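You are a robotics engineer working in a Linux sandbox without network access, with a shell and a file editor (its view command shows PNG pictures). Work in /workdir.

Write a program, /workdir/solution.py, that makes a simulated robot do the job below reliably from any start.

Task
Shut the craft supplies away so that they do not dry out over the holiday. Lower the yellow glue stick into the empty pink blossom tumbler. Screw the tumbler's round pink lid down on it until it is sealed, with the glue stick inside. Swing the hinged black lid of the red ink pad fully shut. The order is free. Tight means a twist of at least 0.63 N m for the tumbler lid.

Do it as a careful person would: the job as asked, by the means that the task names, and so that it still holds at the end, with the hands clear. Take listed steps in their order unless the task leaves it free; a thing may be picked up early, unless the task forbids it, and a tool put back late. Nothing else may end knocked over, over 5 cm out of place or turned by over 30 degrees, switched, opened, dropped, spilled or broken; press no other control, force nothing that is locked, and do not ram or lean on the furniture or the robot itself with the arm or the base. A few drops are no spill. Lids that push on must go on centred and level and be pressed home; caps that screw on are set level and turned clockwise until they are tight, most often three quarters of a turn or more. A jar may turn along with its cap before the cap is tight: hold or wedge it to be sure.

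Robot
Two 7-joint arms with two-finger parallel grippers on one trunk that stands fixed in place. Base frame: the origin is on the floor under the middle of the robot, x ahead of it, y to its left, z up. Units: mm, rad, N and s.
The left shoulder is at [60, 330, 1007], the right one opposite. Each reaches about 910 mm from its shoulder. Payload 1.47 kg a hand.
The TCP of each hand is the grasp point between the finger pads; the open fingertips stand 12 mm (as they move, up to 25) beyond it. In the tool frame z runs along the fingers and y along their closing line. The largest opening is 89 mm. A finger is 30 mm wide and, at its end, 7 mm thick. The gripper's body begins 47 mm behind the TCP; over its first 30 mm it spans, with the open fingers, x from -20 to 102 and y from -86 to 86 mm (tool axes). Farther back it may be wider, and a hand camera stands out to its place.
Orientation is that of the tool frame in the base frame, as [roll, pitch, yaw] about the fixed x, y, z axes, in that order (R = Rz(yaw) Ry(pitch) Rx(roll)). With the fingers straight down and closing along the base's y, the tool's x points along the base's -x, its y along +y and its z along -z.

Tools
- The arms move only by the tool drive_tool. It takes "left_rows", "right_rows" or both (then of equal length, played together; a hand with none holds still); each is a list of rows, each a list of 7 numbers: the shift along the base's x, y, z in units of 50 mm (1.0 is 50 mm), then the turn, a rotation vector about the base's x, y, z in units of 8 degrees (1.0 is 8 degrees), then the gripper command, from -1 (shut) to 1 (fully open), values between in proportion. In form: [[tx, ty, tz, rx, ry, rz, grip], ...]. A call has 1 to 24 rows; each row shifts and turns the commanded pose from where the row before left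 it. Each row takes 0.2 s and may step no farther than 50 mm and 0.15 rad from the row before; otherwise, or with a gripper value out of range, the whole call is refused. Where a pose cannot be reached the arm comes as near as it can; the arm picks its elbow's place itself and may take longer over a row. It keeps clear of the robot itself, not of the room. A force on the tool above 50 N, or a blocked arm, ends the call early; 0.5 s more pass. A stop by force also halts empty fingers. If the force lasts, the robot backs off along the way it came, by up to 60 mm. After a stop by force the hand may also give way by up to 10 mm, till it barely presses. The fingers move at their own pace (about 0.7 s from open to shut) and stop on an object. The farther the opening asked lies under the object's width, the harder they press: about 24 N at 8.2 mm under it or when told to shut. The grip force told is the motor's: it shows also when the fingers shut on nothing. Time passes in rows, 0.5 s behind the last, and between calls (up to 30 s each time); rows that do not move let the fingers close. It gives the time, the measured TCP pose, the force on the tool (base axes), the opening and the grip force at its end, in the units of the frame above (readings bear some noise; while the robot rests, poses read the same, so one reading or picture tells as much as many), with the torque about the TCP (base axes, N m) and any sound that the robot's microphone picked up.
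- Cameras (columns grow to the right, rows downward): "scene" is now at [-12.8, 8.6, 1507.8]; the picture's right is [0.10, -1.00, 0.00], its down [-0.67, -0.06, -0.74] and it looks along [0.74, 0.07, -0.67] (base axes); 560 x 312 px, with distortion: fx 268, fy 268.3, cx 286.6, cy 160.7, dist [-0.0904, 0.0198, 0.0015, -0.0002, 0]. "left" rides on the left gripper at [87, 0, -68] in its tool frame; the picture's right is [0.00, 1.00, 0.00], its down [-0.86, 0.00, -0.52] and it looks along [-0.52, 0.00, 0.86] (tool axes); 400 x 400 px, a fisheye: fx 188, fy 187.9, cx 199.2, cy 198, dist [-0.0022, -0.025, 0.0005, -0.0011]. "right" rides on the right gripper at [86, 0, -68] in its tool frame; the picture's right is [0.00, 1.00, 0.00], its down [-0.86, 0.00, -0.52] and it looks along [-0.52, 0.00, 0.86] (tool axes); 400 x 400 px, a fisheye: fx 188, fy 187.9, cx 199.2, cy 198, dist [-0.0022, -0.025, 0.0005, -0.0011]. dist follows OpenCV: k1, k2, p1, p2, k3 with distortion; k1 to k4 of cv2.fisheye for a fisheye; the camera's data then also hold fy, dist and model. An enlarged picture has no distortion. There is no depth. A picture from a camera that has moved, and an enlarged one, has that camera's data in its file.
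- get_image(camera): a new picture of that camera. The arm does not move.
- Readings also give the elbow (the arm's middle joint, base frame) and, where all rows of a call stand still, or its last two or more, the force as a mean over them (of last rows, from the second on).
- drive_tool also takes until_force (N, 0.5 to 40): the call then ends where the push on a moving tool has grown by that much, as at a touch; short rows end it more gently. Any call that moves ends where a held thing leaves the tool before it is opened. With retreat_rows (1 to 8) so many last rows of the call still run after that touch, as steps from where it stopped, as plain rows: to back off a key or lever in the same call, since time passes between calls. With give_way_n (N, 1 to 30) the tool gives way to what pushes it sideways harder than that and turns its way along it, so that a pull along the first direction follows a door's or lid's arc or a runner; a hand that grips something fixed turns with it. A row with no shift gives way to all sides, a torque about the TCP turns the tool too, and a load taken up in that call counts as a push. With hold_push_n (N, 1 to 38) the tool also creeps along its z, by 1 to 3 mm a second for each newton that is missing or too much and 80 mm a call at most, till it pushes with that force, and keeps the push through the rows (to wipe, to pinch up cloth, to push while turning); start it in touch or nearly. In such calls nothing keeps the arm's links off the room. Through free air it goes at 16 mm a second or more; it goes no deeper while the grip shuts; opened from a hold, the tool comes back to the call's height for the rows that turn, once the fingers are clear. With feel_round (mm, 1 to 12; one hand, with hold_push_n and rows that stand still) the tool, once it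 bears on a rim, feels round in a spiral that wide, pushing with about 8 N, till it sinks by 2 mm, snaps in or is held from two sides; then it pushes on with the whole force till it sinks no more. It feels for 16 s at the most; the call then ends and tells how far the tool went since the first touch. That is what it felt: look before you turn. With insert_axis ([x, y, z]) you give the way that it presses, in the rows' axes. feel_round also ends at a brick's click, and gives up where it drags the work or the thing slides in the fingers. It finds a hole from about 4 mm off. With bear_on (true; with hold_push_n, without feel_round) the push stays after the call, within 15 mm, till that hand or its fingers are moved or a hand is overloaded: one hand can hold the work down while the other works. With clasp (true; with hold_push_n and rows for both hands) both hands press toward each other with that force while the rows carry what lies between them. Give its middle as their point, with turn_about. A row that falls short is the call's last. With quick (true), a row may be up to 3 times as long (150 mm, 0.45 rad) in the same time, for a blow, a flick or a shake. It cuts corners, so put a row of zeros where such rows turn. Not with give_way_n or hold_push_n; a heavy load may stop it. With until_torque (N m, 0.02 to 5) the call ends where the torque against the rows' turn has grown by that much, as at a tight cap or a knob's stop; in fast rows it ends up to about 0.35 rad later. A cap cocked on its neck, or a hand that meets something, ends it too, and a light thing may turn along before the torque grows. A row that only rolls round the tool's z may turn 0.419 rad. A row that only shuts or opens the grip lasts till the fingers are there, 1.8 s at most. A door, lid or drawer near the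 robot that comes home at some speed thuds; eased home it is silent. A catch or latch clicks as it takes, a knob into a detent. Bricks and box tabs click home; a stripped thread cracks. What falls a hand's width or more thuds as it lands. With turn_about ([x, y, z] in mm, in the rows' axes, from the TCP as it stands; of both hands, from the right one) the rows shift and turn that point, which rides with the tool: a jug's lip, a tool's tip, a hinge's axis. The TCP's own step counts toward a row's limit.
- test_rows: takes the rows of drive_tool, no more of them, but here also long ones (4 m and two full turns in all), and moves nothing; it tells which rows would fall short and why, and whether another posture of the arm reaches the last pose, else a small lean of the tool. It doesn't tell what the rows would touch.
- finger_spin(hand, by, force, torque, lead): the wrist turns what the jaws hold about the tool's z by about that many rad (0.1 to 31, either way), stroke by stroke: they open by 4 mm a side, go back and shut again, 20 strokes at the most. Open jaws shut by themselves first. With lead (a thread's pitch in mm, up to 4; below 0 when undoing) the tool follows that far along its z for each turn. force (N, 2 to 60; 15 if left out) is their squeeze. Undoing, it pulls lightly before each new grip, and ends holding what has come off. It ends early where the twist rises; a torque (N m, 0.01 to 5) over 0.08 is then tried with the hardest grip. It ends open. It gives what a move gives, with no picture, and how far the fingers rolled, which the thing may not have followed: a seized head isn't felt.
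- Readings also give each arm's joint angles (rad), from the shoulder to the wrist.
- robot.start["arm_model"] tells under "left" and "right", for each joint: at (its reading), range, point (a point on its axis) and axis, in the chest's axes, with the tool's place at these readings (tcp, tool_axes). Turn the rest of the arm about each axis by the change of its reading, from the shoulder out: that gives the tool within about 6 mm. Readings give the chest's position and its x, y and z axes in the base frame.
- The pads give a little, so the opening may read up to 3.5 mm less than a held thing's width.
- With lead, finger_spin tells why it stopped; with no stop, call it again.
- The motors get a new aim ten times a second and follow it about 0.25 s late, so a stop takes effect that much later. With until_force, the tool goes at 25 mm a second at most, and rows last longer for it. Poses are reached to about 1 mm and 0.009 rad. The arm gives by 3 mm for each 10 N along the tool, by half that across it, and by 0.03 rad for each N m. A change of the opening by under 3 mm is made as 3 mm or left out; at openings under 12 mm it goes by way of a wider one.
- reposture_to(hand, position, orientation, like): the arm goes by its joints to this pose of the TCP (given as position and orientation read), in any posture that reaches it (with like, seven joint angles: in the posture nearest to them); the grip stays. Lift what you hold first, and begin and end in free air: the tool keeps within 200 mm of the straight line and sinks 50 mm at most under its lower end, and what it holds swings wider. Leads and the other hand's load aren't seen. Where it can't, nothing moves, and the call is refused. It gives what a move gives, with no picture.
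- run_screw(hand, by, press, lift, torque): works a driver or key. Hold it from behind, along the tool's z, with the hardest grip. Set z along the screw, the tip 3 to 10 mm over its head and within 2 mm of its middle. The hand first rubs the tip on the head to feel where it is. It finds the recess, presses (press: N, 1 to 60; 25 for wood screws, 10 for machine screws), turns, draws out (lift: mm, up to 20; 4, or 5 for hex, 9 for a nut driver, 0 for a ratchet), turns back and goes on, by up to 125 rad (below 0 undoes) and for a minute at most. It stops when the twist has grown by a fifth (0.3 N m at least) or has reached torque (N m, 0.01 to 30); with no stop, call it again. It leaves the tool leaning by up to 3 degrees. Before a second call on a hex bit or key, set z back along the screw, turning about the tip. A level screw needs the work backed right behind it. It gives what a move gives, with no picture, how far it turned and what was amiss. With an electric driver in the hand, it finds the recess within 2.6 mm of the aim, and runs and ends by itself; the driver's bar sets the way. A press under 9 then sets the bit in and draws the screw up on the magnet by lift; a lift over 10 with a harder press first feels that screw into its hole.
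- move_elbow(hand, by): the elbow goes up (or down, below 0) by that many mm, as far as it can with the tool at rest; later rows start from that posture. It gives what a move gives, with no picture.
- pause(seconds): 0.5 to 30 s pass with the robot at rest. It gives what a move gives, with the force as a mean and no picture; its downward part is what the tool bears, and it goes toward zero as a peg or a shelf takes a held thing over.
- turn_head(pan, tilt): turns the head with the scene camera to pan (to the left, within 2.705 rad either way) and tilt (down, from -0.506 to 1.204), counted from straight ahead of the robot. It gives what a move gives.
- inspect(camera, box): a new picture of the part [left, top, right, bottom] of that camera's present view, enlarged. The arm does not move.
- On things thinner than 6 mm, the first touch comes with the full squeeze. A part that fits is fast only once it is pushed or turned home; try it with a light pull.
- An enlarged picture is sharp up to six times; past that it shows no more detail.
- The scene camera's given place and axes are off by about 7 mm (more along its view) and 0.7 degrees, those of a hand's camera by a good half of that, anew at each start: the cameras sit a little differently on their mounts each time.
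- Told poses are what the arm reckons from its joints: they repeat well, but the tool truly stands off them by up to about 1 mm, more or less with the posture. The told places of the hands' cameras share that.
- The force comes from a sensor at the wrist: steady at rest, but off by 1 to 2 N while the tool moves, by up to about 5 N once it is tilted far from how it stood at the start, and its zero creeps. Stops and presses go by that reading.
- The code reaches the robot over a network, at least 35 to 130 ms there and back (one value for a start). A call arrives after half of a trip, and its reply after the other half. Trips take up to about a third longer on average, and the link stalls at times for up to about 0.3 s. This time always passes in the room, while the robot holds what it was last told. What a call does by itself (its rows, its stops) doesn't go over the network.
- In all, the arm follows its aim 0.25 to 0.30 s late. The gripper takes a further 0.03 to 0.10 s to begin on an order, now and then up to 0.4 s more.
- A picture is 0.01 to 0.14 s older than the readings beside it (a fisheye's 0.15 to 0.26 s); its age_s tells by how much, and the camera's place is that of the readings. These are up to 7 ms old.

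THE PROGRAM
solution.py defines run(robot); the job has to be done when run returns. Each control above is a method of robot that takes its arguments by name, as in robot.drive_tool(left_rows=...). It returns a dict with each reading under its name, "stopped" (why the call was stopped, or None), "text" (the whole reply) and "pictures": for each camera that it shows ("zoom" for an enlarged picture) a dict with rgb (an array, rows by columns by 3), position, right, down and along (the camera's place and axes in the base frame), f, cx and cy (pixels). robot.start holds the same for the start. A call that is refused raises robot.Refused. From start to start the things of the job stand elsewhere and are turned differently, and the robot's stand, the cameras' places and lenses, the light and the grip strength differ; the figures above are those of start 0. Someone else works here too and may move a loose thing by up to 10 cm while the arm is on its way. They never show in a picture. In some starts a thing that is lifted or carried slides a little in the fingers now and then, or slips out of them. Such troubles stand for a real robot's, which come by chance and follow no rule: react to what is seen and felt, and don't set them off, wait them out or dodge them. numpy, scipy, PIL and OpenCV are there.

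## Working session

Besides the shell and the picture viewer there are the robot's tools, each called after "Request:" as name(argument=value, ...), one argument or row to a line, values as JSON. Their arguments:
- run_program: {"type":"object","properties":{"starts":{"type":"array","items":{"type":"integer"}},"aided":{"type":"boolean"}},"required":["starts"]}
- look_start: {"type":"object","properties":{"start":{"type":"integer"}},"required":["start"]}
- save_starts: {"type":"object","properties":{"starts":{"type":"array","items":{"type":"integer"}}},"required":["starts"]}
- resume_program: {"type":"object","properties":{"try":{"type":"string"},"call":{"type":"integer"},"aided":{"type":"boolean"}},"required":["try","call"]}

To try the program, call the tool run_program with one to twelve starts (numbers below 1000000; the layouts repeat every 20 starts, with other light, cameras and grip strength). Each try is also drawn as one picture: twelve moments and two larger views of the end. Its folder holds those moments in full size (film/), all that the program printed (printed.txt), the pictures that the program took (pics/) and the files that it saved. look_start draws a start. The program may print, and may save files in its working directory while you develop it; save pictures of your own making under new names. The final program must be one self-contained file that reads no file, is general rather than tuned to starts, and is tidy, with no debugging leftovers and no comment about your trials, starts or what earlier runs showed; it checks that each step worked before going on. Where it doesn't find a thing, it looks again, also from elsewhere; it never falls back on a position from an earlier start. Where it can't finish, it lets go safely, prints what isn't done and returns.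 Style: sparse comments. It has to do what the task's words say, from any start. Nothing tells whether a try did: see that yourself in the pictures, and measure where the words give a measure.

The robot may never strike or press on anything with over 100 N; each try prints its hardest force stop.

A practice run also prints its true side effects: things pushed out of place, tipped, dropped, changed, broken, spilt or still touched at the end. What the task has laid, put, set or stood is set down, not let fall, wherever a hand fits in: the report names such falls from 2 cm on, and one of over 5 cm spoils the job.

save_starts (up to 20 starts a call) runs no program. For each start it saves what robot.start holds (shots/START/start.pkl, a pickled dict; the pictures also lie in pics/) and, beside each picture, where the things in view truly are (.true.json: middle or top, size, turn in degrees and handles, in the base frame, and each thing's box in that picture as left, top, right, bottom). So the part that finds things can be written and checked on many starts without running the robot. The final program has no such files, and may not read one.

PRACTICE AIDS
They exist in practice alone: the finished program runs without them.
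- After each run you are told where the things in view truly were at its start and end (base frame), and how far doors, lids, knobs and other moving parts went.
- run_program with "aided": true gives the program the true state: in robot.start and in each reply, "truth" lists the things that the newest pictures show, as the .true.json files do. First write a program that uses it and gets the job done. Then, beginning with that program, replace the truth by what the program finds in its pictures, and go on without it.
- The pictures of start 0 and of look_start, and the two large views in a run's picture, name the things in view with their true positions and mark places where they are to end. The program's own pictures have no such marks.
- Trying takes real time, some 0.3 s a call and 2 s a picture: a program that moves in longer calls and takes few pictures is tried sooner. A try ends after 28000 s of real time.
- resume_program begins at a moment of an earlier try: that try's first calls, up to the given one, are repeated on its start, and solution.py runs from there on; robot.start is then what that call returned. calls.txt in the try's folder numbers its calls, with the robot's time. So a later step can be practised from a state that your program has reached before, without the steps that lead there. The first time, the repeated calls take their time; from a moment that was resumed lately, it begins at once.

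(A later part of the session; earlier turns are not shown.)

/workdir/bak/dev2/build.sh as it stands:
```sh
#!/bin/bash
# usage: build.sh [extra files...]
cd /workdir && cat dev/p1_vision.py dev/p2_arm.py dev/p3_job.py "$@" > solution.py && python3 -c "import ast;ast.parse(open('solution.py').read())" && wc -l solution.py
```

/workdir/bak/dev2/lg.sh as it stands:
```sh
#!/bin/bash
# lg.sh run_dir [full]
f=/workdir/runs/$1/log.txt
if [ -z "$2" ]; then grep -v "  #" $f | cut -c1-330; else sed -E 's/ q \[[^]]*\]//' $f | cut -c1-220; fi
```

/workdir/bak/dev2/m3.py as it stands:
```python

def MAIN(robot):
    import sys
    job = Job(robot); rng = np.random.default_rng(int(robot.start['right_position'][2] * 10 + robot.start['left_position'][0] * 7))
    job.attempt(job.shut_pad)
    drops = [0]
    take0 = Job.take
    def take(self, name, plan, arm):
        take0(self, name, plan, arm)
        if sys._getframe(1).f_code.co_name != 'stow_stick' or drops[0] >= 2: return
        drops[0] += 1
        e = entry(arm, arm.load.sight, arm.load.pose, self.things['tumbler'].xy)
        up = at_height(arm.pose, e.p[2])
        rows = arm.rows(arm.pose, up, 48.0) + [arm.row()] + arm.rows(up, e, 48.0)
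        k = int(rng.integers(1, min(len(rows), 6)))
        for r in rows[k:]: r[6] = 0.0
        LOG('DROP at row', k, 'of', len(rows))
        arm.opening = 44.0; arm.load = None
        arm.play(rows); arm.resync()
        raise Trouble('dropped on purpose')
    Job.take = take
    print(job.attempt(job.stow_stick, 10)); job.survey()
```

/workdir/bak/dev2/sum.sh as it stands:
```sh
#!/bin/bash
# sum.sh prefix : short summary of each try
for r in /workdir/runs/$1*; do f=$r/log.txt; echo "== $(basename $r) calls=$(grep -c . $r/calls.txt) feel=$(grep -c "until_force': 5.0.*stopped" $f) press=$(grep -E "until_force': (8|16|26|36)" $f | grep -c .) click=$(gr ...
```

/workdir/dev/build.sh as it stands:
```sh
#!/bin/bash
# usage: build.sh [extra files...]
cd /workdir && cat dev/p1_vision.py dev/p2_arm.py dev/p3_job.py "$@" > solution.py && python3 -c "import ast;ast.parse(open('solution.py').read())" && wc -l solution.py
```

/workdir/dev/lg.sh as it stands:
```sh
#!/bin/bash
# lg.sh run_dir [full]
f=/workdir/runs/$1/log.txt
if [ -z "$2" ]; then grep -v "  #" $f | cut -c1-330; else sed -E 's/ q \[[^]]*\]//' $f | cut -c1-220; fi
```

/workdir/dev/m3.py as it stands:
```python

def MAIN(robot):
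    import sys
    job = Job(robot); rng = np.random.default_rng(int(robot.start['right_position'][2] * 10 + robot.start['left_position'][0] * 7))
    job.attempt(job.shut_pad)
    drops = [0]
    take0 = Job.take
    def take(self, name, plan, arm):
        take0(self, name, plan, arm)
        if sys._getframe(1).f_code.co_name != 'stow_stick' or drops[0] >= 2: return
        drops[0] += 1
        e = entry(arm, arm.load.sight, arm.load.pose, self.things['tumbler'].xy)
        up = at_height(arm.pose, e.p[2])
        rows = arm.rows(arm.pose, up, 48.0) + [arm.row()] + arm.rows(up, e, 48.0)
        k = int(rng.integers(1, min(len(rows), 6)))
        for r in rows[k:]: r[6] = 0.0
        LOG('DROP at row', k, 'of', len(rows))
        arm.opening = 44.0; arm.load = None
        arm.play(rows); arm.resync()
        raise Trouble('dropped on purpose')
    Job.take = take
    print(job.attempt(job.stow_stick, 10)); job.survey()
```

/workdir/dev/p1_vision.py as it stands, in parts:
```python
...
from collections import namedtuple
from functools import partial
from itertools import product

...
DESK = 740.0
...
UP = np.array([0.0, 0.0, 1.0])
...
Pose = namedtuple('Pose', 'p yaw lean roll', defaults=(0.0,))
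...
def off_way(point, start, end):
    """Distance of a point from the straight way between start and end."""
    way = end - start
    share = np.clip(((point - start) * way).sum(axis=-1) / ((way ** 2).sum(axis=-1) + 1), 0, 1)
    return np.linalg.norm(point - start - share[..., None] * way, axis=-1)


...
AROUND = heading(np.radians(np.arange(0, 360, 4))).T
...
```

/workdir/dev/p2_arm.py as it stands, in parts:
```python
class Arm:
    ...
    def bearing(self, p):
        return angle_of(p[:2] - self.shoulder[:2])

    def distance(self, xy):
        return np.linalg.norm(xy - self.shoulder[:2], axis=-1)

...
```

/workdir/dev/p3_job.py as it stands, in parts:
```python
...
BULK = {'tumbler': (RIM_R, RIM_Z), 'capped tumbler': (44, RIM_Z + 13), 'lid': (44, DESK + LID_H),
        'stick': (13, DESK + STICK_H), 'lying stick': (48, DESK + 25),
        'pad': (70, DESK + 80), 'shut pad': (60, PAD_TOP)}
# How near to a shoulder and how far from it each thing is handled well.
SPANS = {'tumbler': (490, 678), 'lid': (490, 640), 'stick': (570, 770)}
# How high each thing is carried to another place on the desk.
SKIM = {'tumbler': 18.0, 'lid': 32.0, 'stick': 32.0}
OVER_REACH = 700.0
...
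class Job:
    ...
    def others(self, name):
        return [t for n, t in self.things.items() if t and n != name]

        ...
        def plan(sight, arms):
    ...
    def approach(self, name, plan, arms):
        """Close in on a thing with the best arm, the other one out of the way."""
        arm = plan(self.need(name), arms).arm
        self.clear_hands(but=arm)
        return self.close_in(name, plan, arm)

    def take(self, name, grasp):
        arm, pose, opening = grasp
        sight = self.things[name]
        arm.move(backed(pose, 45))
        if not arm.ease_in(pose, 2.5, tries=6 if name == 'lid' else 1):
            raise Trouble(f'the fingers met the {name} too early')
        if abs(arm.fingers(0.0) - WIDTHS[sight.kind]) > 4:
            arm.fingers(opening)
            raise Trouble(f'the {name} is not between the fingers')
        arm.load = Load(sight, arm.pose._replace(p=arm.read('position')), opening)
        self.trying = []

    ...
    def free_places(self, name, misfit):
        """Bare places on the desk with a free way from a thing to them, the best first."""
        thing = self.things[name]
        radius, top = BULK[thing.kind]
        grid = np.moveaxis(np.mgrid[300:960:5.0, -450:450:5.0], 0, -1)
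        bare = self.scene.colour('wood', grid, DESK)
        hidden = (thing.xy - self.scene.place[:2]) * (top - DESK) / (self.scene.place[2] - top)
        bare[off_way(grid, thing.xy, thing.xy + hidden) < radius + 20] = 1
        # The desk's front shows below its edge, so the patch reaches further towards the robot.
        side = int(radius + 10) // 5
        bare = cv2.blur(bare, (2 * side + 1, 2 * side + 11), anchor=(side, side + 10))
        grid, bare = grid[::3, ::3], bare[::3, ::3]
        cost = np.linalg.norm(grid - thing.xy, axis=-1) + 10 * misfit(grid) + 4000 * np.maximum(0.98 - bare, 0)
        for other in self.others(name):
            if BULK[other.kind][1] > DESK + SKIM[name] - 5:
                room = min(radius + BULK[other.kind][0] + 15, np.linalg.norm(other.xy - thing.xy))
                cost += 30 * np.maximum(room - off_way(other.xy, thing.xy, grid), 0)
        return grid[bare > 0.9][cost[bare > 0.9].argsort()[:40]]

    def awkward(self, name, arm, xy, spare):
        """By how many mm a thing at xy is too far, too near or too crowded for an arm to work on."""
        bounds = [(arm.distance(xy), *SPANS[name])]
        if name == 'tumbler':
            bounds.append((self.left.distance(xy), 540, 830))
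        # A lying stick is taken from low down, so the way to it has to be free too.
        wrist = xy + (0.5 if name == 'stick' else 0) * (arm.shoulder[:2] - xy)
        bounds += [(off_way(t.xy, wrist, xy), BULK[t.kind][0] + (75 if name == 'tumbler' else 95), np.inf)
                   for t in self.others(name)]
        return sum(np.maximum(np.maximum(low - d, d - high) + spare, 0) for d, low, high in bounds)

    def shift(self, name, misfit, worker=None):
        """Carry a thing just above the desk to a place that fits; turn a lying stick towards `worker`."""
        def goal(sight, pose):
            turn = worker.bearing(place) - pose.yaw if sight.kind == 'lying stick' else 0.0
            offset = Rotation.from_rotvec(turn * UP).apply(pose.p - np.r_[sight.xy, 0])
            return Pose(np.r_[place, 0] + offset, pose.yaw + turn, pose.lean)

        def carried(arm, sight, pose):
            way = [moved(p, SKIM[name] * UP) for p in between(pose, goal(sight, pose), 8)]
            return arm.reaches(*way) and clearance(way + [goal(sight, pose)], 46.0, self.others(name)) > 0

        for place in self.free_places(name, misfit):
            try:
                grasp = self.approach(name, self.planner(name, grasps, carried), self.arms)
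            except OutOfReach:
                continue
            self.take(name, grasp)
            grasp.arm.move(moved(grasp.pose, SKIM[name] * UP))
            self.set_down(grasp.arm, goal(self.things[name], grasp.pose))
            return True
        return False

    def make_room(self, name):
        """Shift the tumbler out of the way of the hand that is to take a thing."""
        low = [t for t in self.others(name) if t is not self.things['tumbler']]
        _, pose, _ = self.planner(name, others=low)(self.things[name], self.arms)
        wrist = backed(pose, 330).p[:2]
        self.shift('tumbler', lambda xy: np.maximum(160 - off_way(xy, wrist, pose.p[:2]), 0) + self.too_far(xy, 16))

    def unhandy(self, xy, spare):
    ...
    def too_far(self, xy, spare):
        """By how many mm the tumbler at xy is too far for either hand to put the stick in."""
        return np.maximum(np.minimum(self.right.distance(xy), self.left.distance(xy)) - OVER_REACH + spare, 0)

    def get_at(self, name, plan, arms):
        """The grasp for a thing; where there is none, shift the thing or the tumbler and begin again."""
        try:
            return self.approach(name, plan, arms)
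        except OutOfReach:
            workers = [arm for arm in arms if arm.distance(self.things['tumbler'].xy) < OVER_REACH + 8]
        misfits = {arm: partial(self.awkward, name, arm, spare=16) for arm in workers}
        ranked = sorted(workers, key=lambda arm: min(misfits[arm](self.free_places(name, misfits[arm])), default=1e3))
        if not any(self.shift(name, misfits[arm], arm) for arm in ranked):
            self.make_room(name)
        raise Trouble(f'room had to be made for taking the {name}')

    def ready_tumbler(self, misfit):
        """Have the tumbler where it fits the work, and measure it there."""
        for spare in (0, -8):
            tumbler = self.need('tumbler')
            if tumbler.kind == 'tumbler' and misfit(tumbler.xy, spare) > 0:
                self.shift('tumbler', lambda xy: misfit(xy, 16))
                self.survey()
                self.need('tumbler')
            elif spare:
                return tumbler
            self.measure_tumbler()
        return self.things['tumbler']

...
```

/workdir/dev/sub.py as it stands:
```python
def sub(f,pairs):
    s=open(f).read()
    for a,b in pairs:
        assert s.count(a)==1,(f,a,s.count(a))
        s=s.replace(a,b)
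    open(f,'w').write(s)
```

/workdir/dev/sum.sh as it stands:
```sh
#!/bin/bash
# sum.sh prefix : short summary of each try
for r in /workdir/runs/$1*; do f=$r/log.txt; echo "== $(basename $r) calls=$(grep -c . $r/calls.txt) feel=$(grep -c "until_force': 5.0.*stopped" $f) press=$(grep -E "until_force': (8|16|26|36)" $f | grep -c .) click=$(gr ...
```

```bash
cd /workdir && cat > /tmp/e1.py <<'EOF'
import sys; sys.path.insert(0,'dev')
from sub import sub
sub('dev/p1_vision.py',[("from functools import partial\nfrom itertools import product","from contextlib import suppress\nfrom itertools import islice, product")])
sub('dev/p3_job.py',[
("'stick': (570, 770)}","'stick': (590, 770)}"),
("""        \"\"\"Bare places on the desk with a free way from a thing to them, the best first.\"\"\"""",
 """        \"\"\"The thing as it would be at each bare place with a free way to it, the best first.\"\"\""""),
("""        for other in self.others(name):
            if BULK[other.kind][1] > DESK + SKIM[name] - 5:
                room = min(radius + BULK[other.kind][0] + 15, np.linalg.norm(other.xy - thing.xy))
                cost += 30 * np.maximum(room - off_way(other.xy, thing.xy, grid), 0)
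        return grid[bare > 0.9][cost[bare > 0.9].argsort()[:40]]
""","""        free = bare > 0.9
        for other in self.others(name):
            if BULK[other.kind][1] > DESK + SKIM[name] - 5:
                room = min(radius + BULK[other.kind][0] + 15, np.linalg.norm(other.xy - thing.xy))
                short = np.maximum(room - off_way(other.xy, thing.xy, grid), 0)
                cost, free = cost + 30 * short, free & (short < 12)
        return [thing._replace(xy=xy) for xy in grid[free][cost[free].argsort()]]
"""),
("""        # A lying stick is taken from low down, so the way to it has to be free too.
        wrist = xy + (0.5 if name == 'stick' else 0) * (arm.shoulder[:2] - xy)
        bounds += [(off_way(t.xy, wrist, xy), BULK[t.kind][0] + (75 if name == 'tumbler' else 95), np.inf)
                   for t in self.others(name)]
""","""        room = 95 if name == 'lid' else 75
        bounds += [(np.linalg.norm(t.xy - xy, axis=-1), BULK[t.kind][0] + room, np.inf) for t in self.others(name)]
"""),
("""    def shift(self, name, misfit, worker=None):
        \"\"\"Carry a thing just above the desk to a place that fits; turn a lying stick towards `worker`.\"\"\"
        def goal(sight, pose):
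            turn = worker.bearing(place) - pose.yaw if sight.kind == 'lying stick' else 0.0
            offset = Rotation.from_rotvec(turn * UP).apply(pose.p - np.r_[sight.xy, 0])
            return Pose(np.r_[place, 0] + offset, pose.yaw + turn, pose.lean)
""","""    def shift(self, name, places):
        \"\"\"Carry a thing just above the desk to the first of the places that a hand can bring it to.\"\"\"
        def goal(sight, pose):
            turn = place.yaw - pose.yaw if sight.kind == 'lying stick' else 0.0
            offset = Rotation.from_rotvec(turn * UP).apply(pose.p - np.r_[sight.xy, 0])
            return Pose(np.r_[place.xy, 0] + offset, pose.yaw + turn, pose.lean)
"""),
("for place in self.free_places(name, misfit):\n            try:","for place in islice(places, 40):\n            try:"),
("""        self.shift('tumbler', lambda xy: np.maximum(160 - off_way(xy, wrist, pose.p[:2]), 0) + self.too_far(xy, 16))
""","""        self.shift('tumbler', self.free_places('tumbler', lambda xy: (
            np.maximum(160 - off_way(xy, wrist, pose.p[:2]), 0) + self.too_far(xy, 16))))
"""),
("""        try:
            return self.approach(name, plan, arms)
        except OutOfReach:
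            workers = [arm for arm in arms if arm.distance(self.things['tumbler'].xy) < OVER_REACH + 8]
        misfits = {arm: partial(self.awkward, name, arm, spare=16) for arm in workers}
        ranked = sorted(workers, key=lambda arm: min(misfits[arm](self.free_places(name, misfits[arm])), default=1e3))
        if not any(self.shift(name, misfits[arm], arm) for arm in ranked):
            self.make_room(name)
""","""        def handy_places():
            places = self.free_places(name, lambda xy: np.min([self.awkward(name, a, xy, 16) for a in arms], axis=0))
            for place, arm in product(places[:300], arms):
                place = place._replace(yaw=arm.bearing(place.xy))
                with suppress(OutOfReach):
                    for error in 10 * AROUND[::18]:
                        plan(place._replace(xy=place.xy + error), [arm])
                    yield place

        with suppress(OutOfReach):
            return self.approach(name, plan, arms)
        if not self.shift(name, handy_places()):
            self.make_room(name)
"""),
("self.shift('tumbler', lambda xy: misfit(xy, 16))","self.shift('tumbler', self.free_places('tumbler', lambda xy: misfit(xy, 16)))"),
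])
EOF
python3 /tmp/e1.py && time python3 dev/cover.py 400
```

```text
[('ok s', 193), ('ok ', 163), ('ok t', 29), ('ok ts', 8), ('no hand can ge ', 6), ('room had to be ttttt', 1)]
room had to be ttttt 60 [879. -67.] T [ 676. -107.] end [879. -67.] rel [89. 33.] -65
no hand can ge  106 [918. 100.] T [661. -60.] end [918. 100.] rel [228. 150.] -130
no hand can ge  232 [919.  12.] T [ 676. -104.] end [919.  12.] rel [179. 112.] -108
no hand can ge  253 [902.  44.] T [660. -60.] end [902.  44.] rel [162.  94.] 77
no hand can ge  260 [977. -66.] T [ 674. -105.] end [977. -66.] rel [187.  34.] -154
no hand can ge  281 [951.  54.] T [ 690. -150.] end [951.  54.] rel [161. 204.] 67
no hand can ge  384 [991.  98.] T [ 690. -151.] end [991.  98.] rel [251. 248.] 104
real	1m16.726s
user	2m25.366s
sys	0m0.093s
```

```bash
cd /workdir && python3 - <<'EOF'
import sys; sys.path.insert(0,'dev')
from sub import sub
sub('dev/m3.py',[("def take(self, name, plan, arm):\n        take0(self, name, plan, arm)","def take(self, name, grasp):\n        take0(self, name, grasp); arm = grasp.arm")])
EOF
dev/build.sh dev/trace.py
```

```text
1097 solution.py
```

Request:
run_program(
  starts=[1,8,10,15,17,18],
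  aided=true,
)

```text
start 1: the program ran to its end; ended at 261 s after 149 calls; force stops 0; side effects: none; picture: runs/030_start1/film.png
truly, at the start (base frame, mm): glue stick middle [770.0, -30.0, 788.0], turned -90.0 degrees; tumbler top [790.0, -150.0, 744.0], turned -90.0 degrees; blossom tumbler middle [790.0, -150.0, 811.0], turned -90.0 degrees; ink pad lid middle [784.0, 100.0, 784.0], turned to 100.6 degrees (shut 0.0, open 180.0)
truly, at the end (base frame, mm): glue stick middle [673.0, -157.0, 792.0], turned -97.0 degrees; tumbler top [688.0, -151.0, 744.0], turned -96.0 degrees; blossom tumbler middle [688.0, -151.0, 811.0], turned -96.0 degrees; ink pad lid middle [734.0, 99.0, 755.0], turned to -0.0 degrees (shut 0.0, open 180.0); tumbler lid middle [688.0, -151.0, 880.0], turned -90.0 degrees
truly, parts that move: ink pad lid turns from 0 (shut) to 180 (open) degrees: 100.6 at the start, -0 to 100.6 on the way, -0 at the end; left desk drawer slides from 0 (shut) to 330 (open) mm: 0 at the start, 0 to 0 on the way, 0 at the end; brown gel pen tip slides from 0 (shut) to 4 (open) mm: -0 at the start, -0 to -0 on the way, -0 at the end; brown gel pen clip turns from 0 (shut) to 12 (open) degrees: -0 at the start, -0 to -0 on the way, -0 at the end
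The lid took 340 degrees and 0.89 N m.
All done.

start 8: the program ran to its end; ended at 280 s after 159 calls; force stops 0; side effects: none; picture: runs/030_start8/film.png
truly, at the start (base frame, mm): glue stick middle [720.0, 170.0, 788.0], turned -90.0 degrees; tumbler top [740.0, 50.0, 744.0], turned -90.0 degrees; blossom tumbler middle [740.0, 50.0, 811.0], turned -90.0 degrees; ink pad lid middle [734.0, 300.0, 784.0], turned to 100.6 degrees (shut 0.0, open 180.0)
truly, at the end (base frame, mm): glue stick middle [629.0, 31.0, 792.0], turned -110.0 degrees; tumbler top [629.0, 16.0, 744.0], turned -90.0 degrees; blossom tumbler middle [629.0, 16.0, 811.0], turned -90.0 degrees; ink pad lid middle [684.0, 300.0, 755.0], turned to -0.0 degrees (shut 0.0, open 180.0); ink pad middle [685.0, 300.0, 747.0], turned -90.0 degrees; lilac puffy sticker middle [865.0, 358.0, 741.0], turned -90.0 degrees; tumbler lid middle [629.0, 16.0, 880.0], turned -83.0 degrees; rose puffy sticker middle [895.0, 382.0, 741.0], turned -90.0 degrees; sticker sheet middle [900.0, 370.0, 740.0], turned -90.0 degrees; raised right page middle [955.0, -427.0, 786.0], its own corners [[843.0, -383.0, 753.0], [864.0, -508.0, 802.0], [1066.0, -477.0, 802.0], [1048.0, -351.0, 753.0]], 96% lying open
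truly, parts that move: ink pad lid turns from 0 (shut) to 180 (open) degrees: 100.6 at the start, -0 to 100.6 on the way, -0 at the end; left desk drawer slides from 0 (shut) to 330 (open) mm: 0 at the start, 0 to 0 on the way, 0 at the end; kitchen scale tare button slides from 0 (shut) to 2 (open) mm: -0 at the start, -0 to -0 on the way, -0 at the end; brown gel pen tip slides from 0 (shut) to 4 (open) mm: -0 at the start, -0 to -0 on the way, -0 at the end; brown gel pen clip turns from 0 (shut) to 12 (open) degrees: -0 at the start, -0 to -0 on the way, -0 at the end
shut_pad: the pad is not where it was seen
The lid took 339 degrees and 0.89 N m.
All done.

start 10: the program ran to its end; ended at 263 s after 150 calls; force stops 0; side effects: none; picture: runs/030_start10/film.png
truly, at the start (base frame, mm): glue stick middle [620.0, 20.0, 788.0], turned -90.0 degrees; tumbler top [640.0, -100.0, 744.0], turned -90.0 degrees; blossom tumbler middle [640.0, -100.0, 811.0], turned -90.0 degrees; ink pad lid middle [634.0, 150.0, 784.0], turned to 100.6 degrees (shut 0.0, open 180.0); ink pad middle [584.0, 150.0, 747.0], turned -90.0 degrees
truly, at the end (base frame, mm): glue stick middle [550.0, -105.0, 792.0], turned -122.0 degrees; tumbler top [548.0, -106.0, 744.0], turned -100.0 degrees; blossom tumbler middle [548.0, -106.0, 811.0], turned -100.0 degrees; ink pad lid middle [585.0, 149.0, 755.0], turned to -0.0 degrees (shut 0.0, open 180.0); tumbler lid middle [548.0, -106.0, 880.0], turned -96.0 degrees; brown gel pen tip middle [771.0, -346.0, 746.0], slid to -0.0 (shut 0.0, open 4.0); pale pink highlighter cap middle [794.0, -329.0, 745.0], turned -82.0 degrees; rose highlighter cap middle [791.0, -314.0, 746.0], turned -83.0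 degrees; coral felt pen cap middle [795.0, -295.0, 746.0], turned -87.0 degrees; blue wave pen middle [828.0, -349.0, 745.0], turned -84.0 degrees; blossom notebook middle [834.0, -446.0, 747.0], turned -81.0 degrees; brown gel pen middle [830.0, -337.0, 745.0], turned -81.0 degrees; raised right page middle [855.0, -577.0, 786.0], its own corners [[742.0, -533.0, 753.0], [764.0, -658.0, 802.0], [966.0, -627.0, 802.0], [948.0, -501.0, 753.0]], 96% lying open; lilac puffy sticker middle [765.0, 208.0, 741.0], turned -90.0 degrees; rose puffy sticker middle [795.0, 232.0, 741.0], turned -90.0 degrees; pale pink highlighter middle [850.0, -322.0, 745.0], turned -82.0 degrees
truly, parts that move: ink pad lid turns from 0 (shut) to 180 (open) degrees: 100.6 at the start, -0 to 100.6 on the way, -0 at the end; left desk drawer slides from 0 (shut) to 330 (open) mm: 0 at the start, 0 to 0 on the way, 0 at the end; brown gel pen tip slides from 0 (shut) to 4 (open) mm: -0 at the start, -0 to -0 on the way, -0 at the end; brown gel pen clip turns from 0 (shut) to 12 (open) degrees: -0 at the start, -0 to -0 on the way, -0 at the end
stow_stick: the views of the tumbler disagree
The lid took 339 degrees and 0.87 N m.
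All done.

start 15: the program ran to its end; ended at 289 s after 167 calls; force stops 0; side effects: none; picture: runs/030_start15/film.png
truly, at the start (base frame, mm): glue stick middle [720.0, 120.0, 788.0], turned -90.0 degrees; tumbler top [740.0, 0.0, 744.0], turned -90.0 degrees; blossom tumbler middle [740.0, 0.0, 811.0], turned -90.0 degrees; ink pad lid middle [734.0, 250.0, 784.0], turned to 100.6 degrees (shut 0.0, open 180.0)
truly, at the end (base frame, mm): glue stick middle [643.0, -23.0, 792.0], turned -112.0 degrees; tumbler top [645.0, -29.0, 744.0], turned -89.0 degrees; blossom tumbler middle [645.0, -29.0, 811.0], turned -89.0 degrees; ink pad lid middle [685.0, 250.0, 755.0], turned to -0.0 degrees (shut 0.0, open 180.0); ink pad middle [686.0, 250.0, 747.0], turned -90.0 degrees; tumbler lid middle [645.0, -29.0, 880.0], turned -79.0 degrees; lilac puffy sticker middle [865.0, 308.0, 741.0], turned -90.0 degrees; rose puffy sticker middle [895.0, 332.0, 741.0], turned -90.0 degrees; brown gel pen tip middle [871.0, -246.0, 746.0], slid to -0.0 (shut 0.0, open 4.0); sticker sheet middle [900.0, 320.0, 740.0], turned -90.0 degrees
truly, parts that move: ink pad lid turns from 0 (shut) to 180 (open) degrees: 100.6 at the start, -0 to 100.6 on the way, -0 at the end; left desk drawer slides from 0 (shut) to 330 (open) mm: 0 at the start, 0 to 0 on the way, 0 at the end; brown gel pen tip slides from 0 (shut) to 4 (open) mm: -0 at the start, -0 to -0 on the way, -0 at the end; brown gel pen clip turns from 0 (shut) to 12 (open) degrees: -0 at the start, -0 to -0 on the way, -0 at the end
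stow_stick: the views of the tumbler disagree
The lid took 339 degrees and 0.84 N m.
All done.

start 17: the program ran to its end; ended at 263 s after 145 calls; force stops 0; side effects: none; picture: runs/030_start17/film.png
truly, at the start (base frame, mm): glue stick middle [670.0, 120.0, 788.0], turned -90.0 degrees; tumbler top [690.0, 0.0, 744.0], turned -90.0 degrees; blossom tumbler middle [690.0, 0.0, 811.0], turned -90.0 degrees; ink pad lid middle [684.0, 250.0, 784.0], turned to 100.6 degrees (shut 0.0, open 180.0)
truly, at the end (base frame, mm): glue stick middle [628.0, 0.0, 792.0], turned -130.0 degrees; tumbler top [630.0, 0.0, 744.0], turned -90.0 degrees; blossom tumbler middle [630.0, 0.0, 811.0], turned -90.0 degrees; ink pad lid middle [635.0, 250.0, 755.0], turned to -0.0 degrees (shut 0.0, open 180.0); ink pad middle [636.0, 250.0, 747.0], turned -90.0 degrees; lilac puffy sticker middle [815.0, 308.0, 741.0], turned -90.0 degrees; rose puffy sticker middle [845.0, 332.0, 741.0], turned -90.0 degrees; raised right page middle [905.0, -477.0, 786.0], its own corners [[793.0, -433.0, 753.0], [814.0, -558.0, 802.0], [1016.0, -526.0, 802.0], [998.0, -401.0, 753.0]], 96% lying open; sticker sheet middle [850.0, 320.0, 740.0], turned -90.0 degrees; brown gel pen tip middle [821.0, -246.0, 746.0], slid to -0.0 (shut 0.0, open 4.0); blossom notebook middle [884.0, -346.0, 747.0], turned -81.0 degrees; pale puffy sticker middle [875.0, 308.0, 741.0], turned -90.0 degrees; pale pink highlighter cap middle [844.0, -229.0, 745.0], turned -82.0 degrees; rose highlighter cap middle [841.0, -214.0, 746.0], turned -83.0 degrees; red felt pen cap middle [877.0, -686.0, 861.0], turned 78.0 degrees; brown felt pen cap middle [888.0, -677.0, 861.0],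 turned -12.0 degrees
truly, parts that move: ink pad lid turns from 0 (shut) to 180 (open) degrees: 100.6 at the start, -0 to 100.6 on the way, -0 at the end; left desk drawer slides from 0 (shut) to 330 (open) mm: 0 at the start, 0 to 0 on the way, 0 at the end; kitchen scale tare button slides from 0 (shut) to 2 (open) mm: -0 at the start, -0 to -0 on the way, -0 at the end; brown gel pen tip slides from 0 (shut) to 4 (open) mm: -0 at the start, -0 to -0 on the way, -0 at the end; brown gel pen clip turns from 0 (shut) to 12 (open) degrees: -0 at the start, -0 to -0 on the way, -0 at the end
The lid took 338 degrees and 0.84 N m.
All done.

start 18: the program ran to its end; ended at 228 s after 130 calls; force stops 0; side effects: none; picture: runs/030_start18/film.png
truly, at the start (base frame, mm): glue stick middle [570.0, -30.0, 788.0], turned -90.0 degrees; tumbler top [590.0, -150.0, 744.0], turned -90.0 degrees; blossom tumbler middle [590.0, -150.0, 811.0], turned -90.0 degrees; ink pad lid middle [584.0, 100.0, 784.0], turned to 100.6 degrees (shut 0.0, open 180.0); ink pad middle [534.0, 100.0, 747.0], turned -90.0 degrees; tumbler lid middle [550.0, -300.0, 751.0], turned -90.0 degrees
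truly, at the end (base frame, mm): glue stick middle [591.0, -148.0, 792.0], turned -129.0 degrees; tumbler top [590.0, -150.0, 744.0], turned -100.0 degrees; blossom tumbler middle [590.0, -150.0, 811.0], turned -100.0 degrees; ink pad lid middle [535.0, 99.0, 755.0], turned to -0.0 degrees (shut 0.0, open 180.0); tumbler lid middle [590.0, -150.0, 880.0], turned -89.0 degrees; brown gel pen tip middle [721.0, -396.0, 746.0], slid to -0.0 (shut 0.0, open 4.0); pale pink highlighter cap middle [744.0, -379.0, 745.0], turned -82.0 degrees; rose highlighter cap middle [741.0, -364.0, 746.0], turned -83.0 degrees; coral felt pen cap middle [745.0, -345.0, 746.0], turned -87.0 degrees; blue wave pen middle [778.0, -399.0, 745.0], turned -84.0 degrees; brown gel pen middle [780.0, -387.0, 745.0], turned -81.0 degrees; kitchen scale tare button middle [894.0, 430.0, 819.0], slid to -0.0 (shut 0.0, open 2.0); blossom notebook middle [784.0, -496.0, 747.0], turned -81.0 degrees; rose highlighter middle [797.0, -357.0, 745.0], turned -83.0 degrees; pale pink highlighter middle [800.0, -372.0, 745.0], turned -82.0 degrees; brown gel pen clip middle [816.0, -385.0, 748.0], turned to -0.0 degrees (shut 0.0, open 12.0)
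truly, parts that move: ink pad lid turns from 0 (shut) to 180 (open) degrees: 100.6 at the start, -0 to 100.6 on the way, -0 at the end; brown gel pen tip slides from 0 (shut) to 4 (open) mm: -0 at the start, -0 to -0 on the way, -0 at the end; kitchen scale tare button slides from 0 (shut) to 2 (open) mm: -0 at the start, -0 to -0 on the way, -0 at the end; left desk drawer slides from 0 (shut) to 330 (open) mm: 0 at the start, 0 to 0 on the way, 0 at the end; blue wave pen clip turns from 0 (shut) to 12 (open) degrees: -0 at the start, -0 to -0 on the way, -0 at the end; brown gel pen clip turns from 0 (shut) to 12 (open) degrees: -0 at the start, -0 to -0 on the way, -0 at the end
The lid took 339 degrees and 0.91 N m.
All done.
```

```bash
cd /workdir && for s in 8 10 15; do echo "=== $s"; dev/lg.sh 030_start$s | cut -c1-200 | head -24; done; dev/sum.sh 030
```

```text
=== 8
   8.0 survey tumbler [708.  64.] s=0.90 err=[-32.  14.] | stick [696. 184.] s=0.78 err=[-24.  14.] | lid [676. -84.] s=0.92 err=[-24.  16.] | pad [654. 310.] s=0.85 yaw=-2 err=[-30.  10.] skew [0. 0.
  11.1 look left high pad [684. 300.] s=0.77 yaw=2 err=[0. 0.]
  11.1 PRINT shut_pad: the pad is not where it was seen
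  13.9 survey tumbler [740.  56.] s=0.89 err=[0. 6.] | stick [724. 172.] s=0.84 err=[4. 2.] | lid [704. -92.] s=0.93 err=[4. 8.] | pad [684. 300.] s=0.86 yaw=-2 err=[0. 0.] skew [ 30. -10.] padlid 100
  17.1 look left high pad [684. 300.] s=0.70 yaw=2 err=[0. 0.]
  21.6 look left high pad [686. 300.] s=0.68 yaw=0 err=[2. 0.]
  21.6 grasp pad left [689.8 300.1 815.2] yaw 0.03 lean 0.05 open 36
  40.6 survey tumbler [740.  56.] s=0.88 err=[0. 6.] | stick [724. 172.] s=0.84 err=[4. 2.] | lid [704. -92.] s=0.93 err=[4. 8.] | shut pad [684. 300.] s=0.98 yaw=0 err=[-1.  0.] skew [ 30. -10.] padl
  44.3    fit mouth score 1.00 agree 1.00 [738.7  50.6]
  44.3 look left high tumbler [738.7  50.6] s=0.88 err=[-1.3  0.6]
  53.3    fit mouth score 1.00 agree 0.81 [740.   49.7]
  53.3 mount left [ 1.2 -1.1 -4.  -0.2  1.2 -0.1]
  53.3    fit mouth score 1.00 agree 1.00 [740.3  49.7]
  53.3 look left close tumbler [740.3  49.7] s=0.88 err=[ 0.3 -0.3]
  53.3 grasp tumbler left [740.3  49.7 862.8] yaw -0.39 lean 0.20 open 89
  69.2 place left [630.   15.  862.8]
  74.1 survey tumbler [632.  20.] s=0.86 err=[2. 4.] | stick [724. 172.] s=0.81 err=[4. 2.] | lid [704. -92.] s=0.93 err=[4. 8.] | shut pad [684. 300.] s=0.97 yaw=0 err=[-1.  0.] skew [ 30. -10.] padl
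  78.1    fit mouth score 1.00 agree 0.91 [626.9  12.1]
  78.1 look right high tumbler [626.9  12.1] s=0.86 err=[-3.1 -3.9]
  86.2    fit mouth score 1.00 agree 0.86 [630.   15.6]
  86.2 mount right [ 1.4 -0.4 -0.5  0.2  0.9 -0. ]
  86.2    fit mouth score 1.00 agree 0.84 [629.9  15.8]
  86.2 look right close tumbler [629.9  15.8] s=0.86 err=[-0.1 -0.2]
  87.8    fit mouth score 1.00 agree 0.86 [629.9  15.3]
=== 10
   7.8 survey tumbler [ 632. -104.] s=0.83 err=[-8. -4.] | stick [620.  16.] s=0.87 err=[ 0. -4.] | lid [ 600. -252.] s=0.93 err=[ 0. -2.] | pad [580. 146.] s=0.84 yaw=-2 err=[-4. -4.] skew [0. 0.] pa
  11.5 look left high pad [586. 150.] s=0.73 yaw=0 err=[2. 0.]
  16.0 look left high pad [586. 148.] s=0.75 yaw=0 err=[ 2. -2.]
  16.0 grasp pad left [576.  148.  814.5] yaw 0.00 lean 0.00 open 36
  34.5 survey tumbler [ 632. -104.] s=0.83 err=[-8. -4.] | stick [620.  16.] s=0.87 err=[ 0. -4.] | lid [ 600. -252.] s=0.93 err=[ 0. -2.] | shut pad [580. 144.] s=0.98 yaw=0 err=[-6. -5.] skew [0. 0.
  38.8    fit mouth score 1.00 agree 0.97 [642.1 -94.1]
  38.8 look right high tumbler [642.1 -94.1] s=0.83 err=[2.1 5.9]
  48.5    fit mouth score 0.03 agree 0.28 [642.6 -93.7]
  48.5 PRINT stow_stick: the views of the tumbler disagree
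  54.2 survey tumbler [ 544. -108.] s=0.79 err=[-8. -1.] | stick [620.  16.] s=0.90 err=[ 0. -4.] | lid [ 600. -252.] s=0.93 err=[ 0. -2.] | shut pad [580. 144.] s=0.98 yaw=0 err=[-6. -5.] skew [0. 0.
  57.6    fit mouth score 1.00 agree 0.91 [ 553.5 -100.9]
  57.6 look right high tumbler [ 553.5 -100.9] s=0.79 err=[1.5 6.1]
  67.1    fit mouth score 1.00 agree 0.89 [ 552.  -107.4]
  67.1 mount right [-2.5  5.8 -4.6  0.   0.3 -0. ]
  67.1    fit mouth score 1.00 agree 0.88 [ 552.  -107.5]
  67.1 look right close tumbler [ 552.  -107.5] s=0.79 err=[ 0.  -0.5]
  68.8    fit mouth score 1.00 agree 0.86 [ 552.  -107.4]
  68.8 look right close tumbler [ 552.  -107.4] s=0.79 err=[-0.  -0.4]
  68.8 grasp tumbler right [ 552.  -107.4  874. ] yaw 0.42 lean 0.00 open 89
  70.9 look right high stick [622.  20.] s=0.74 err=[2. 0.]
  74.4 look right close stick [620.  18.] s=0.82 err=[ 0. -2.]
  74.4 grasp stick right [620.  18. 839.] yaw 0.56 lean 0.00 open 56
 102.9 survey tumbler [ 544. -108.] s=0.78 err=[-8. -1.] | None | lid [ 600. -252.] s=0.93 err=[ 0. -2.] | shut pad [580. 144.] s=0.98 yaw=0 err=[-6. -5.] skew [0. 0.] padlid -0.0 truelid [[600.0, -25
 107.5    fit mouth score 1.00 agree 0.88 [ 551.9 -107.6]
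=== 15
   7.8 survey tumbler [736. -16.] s=0.94 err=[ -4. -16.] | stick [724. 108.] s=0.82 err=[  4. -12.] | lid [ 696. -164.] s=0.85 err=[ -4. -14.] | pad [684. 236.] s=0.85 yaw=-4 err=[  0. -14.] skew [0. 
  11.1 look left high pad [686. 256.] s=0.65 yaw=-2 err=[2. 6.]
  16.1 look left high pad [686. 254.] s=0.71 yaw=0 err=[2. 4.]
  16.1 grasp pad left [688.5 253.9 815.9] yaw -0.03 lean 0.10 open 36
  34.8 survey tumbler [736. -16.] s=0.94 err=[ -4. -16.] | stick [724. 108.] s=0.82 err=[  4. -12.] | lid [ 696. -164.] s=0.85 err=[ -4. -14.] | shut pad [688. 236.] s=0.98 yaw=0 err=[  2. -14.] skew 
  38.6    fit mouth score 1.00 agree 1.00 [742.3  -1. ]
  38.6 look right high tumbler [742.3  -1. ] s=0.94 err=[ 2.3 -1. ]
  46.9    fit mouth score 0.04 agree 0.36 [765.1 -26.7]
  46.9 PRINT stow_stick: the views of the tumbler disagree
  52.7 survey tumbler [760.  40.] s=0.92 err=[ -3. -14.] | stick [724. 108.] s=0.81 err=[  4. -12.] | lid [ 696. -164.] s=0.85 err=[ -4. -14.] | shut pad [688. 236.] s=0.98 yaw=0 err=[  2. -14.] skew 
  57.2    fit mouth score 1.00 agree 1.00 [763.7  57.3]
  57.2 look left high tumbler [763.7  57.3] s=0.92 err=[0.7 3.3]
  67.1    fit mouth score 1.00 agree 0.81 [763.4  54.1]
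  67.1 mount left [ 0.4 -0.3 -0.1 -0.2  0.4 -1.7]
  67.1    fit mouth score 1.00 agree 0.97 [763.6  53.7]
  67.1 look left close tumbler [763.6  53.7] s=0.92 err=[ 0.6 -0.3]
  67.1 grasp tumbler left [763.6  53.7 863.2] yaw -0.37 lean 0.30 open 89
  82.6 place left [645.  -30.  863.2]
  87.6 survey tumbler [640. -44.] s=0.86 err=[ -5. -15.] | stick [724. 108.] s=0.85 err=[  4. -12.] | lid [ 696. -164.] s=0.87 err=[ -4. -14.] | shut pad [688. 236.] s=0.98 yaw=0 err=[  2. -14.] skew 
  91.0    fit mouth score 1.00 agree 1.00 [647.9 -29.4]
  91.0 look right high tumbler [647.9 -29.4] s=0.86 err=[ 2.9 -0.4]
 100.4    fit mouth score 1.00 agree 0.99 [644.6 -29.3]
 100.4 mount right [-3.2  0.1  1.4  0.7  0.2 -0. ]
 100.4    fit mouth score 1.00 agree 0.99 [644.7 -29.4]
== 030_start1 calls=149 feel=1 press=1 click=1 other=
  65.8 place right [ 690.  -150.   863.2]
 249.1 PRINT The lid took 340 degrees and 0.89 N m.
== 030_start10 calls=150 feel=2 press=1 click=1 other=
  48.5 PRINT stow_stick: the views of the tumbler disagree
 250.4 PRINT The lid took 339 degrees and 0.87 N m.
== 030_start15 calls=167 feel=1 press=1 click=1 other=
  46.9 PRINT stow_stick: the views of the tumbler disagree
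  82.6 place left [645.  -30.  863.2]
 276.3 PRINT The lid took 339 degrees and 0.84 N m.
== 030_start17 calls=145 feel=1 press=1 click=1 other=
  62.9 place right [630.   -0.  862.4]
 249.9 PRINT The lid took 338 degrees and 0.84 N m.
== 030_start18 calls=130 feel=1 press=1 click=1 other=
 215.9 PRINT The lid took 339 degrees and 0.91 N m.
== 030_start8 calls=159 feel=1 press=1 click=1 other=
  11.1 PRINT shut_pad: the pad is not where it was seen
  69.2 place left [630.   15.  862.8]
 267.3 PRINT The lid took 339 degrees and 0.89 N m.
```

```bash
cd /workdir && cp dev/p*.py bak/dev2/ && dev/build.sh dev/trace.py dev/m3.py
```

```text
1119 solution.py
```

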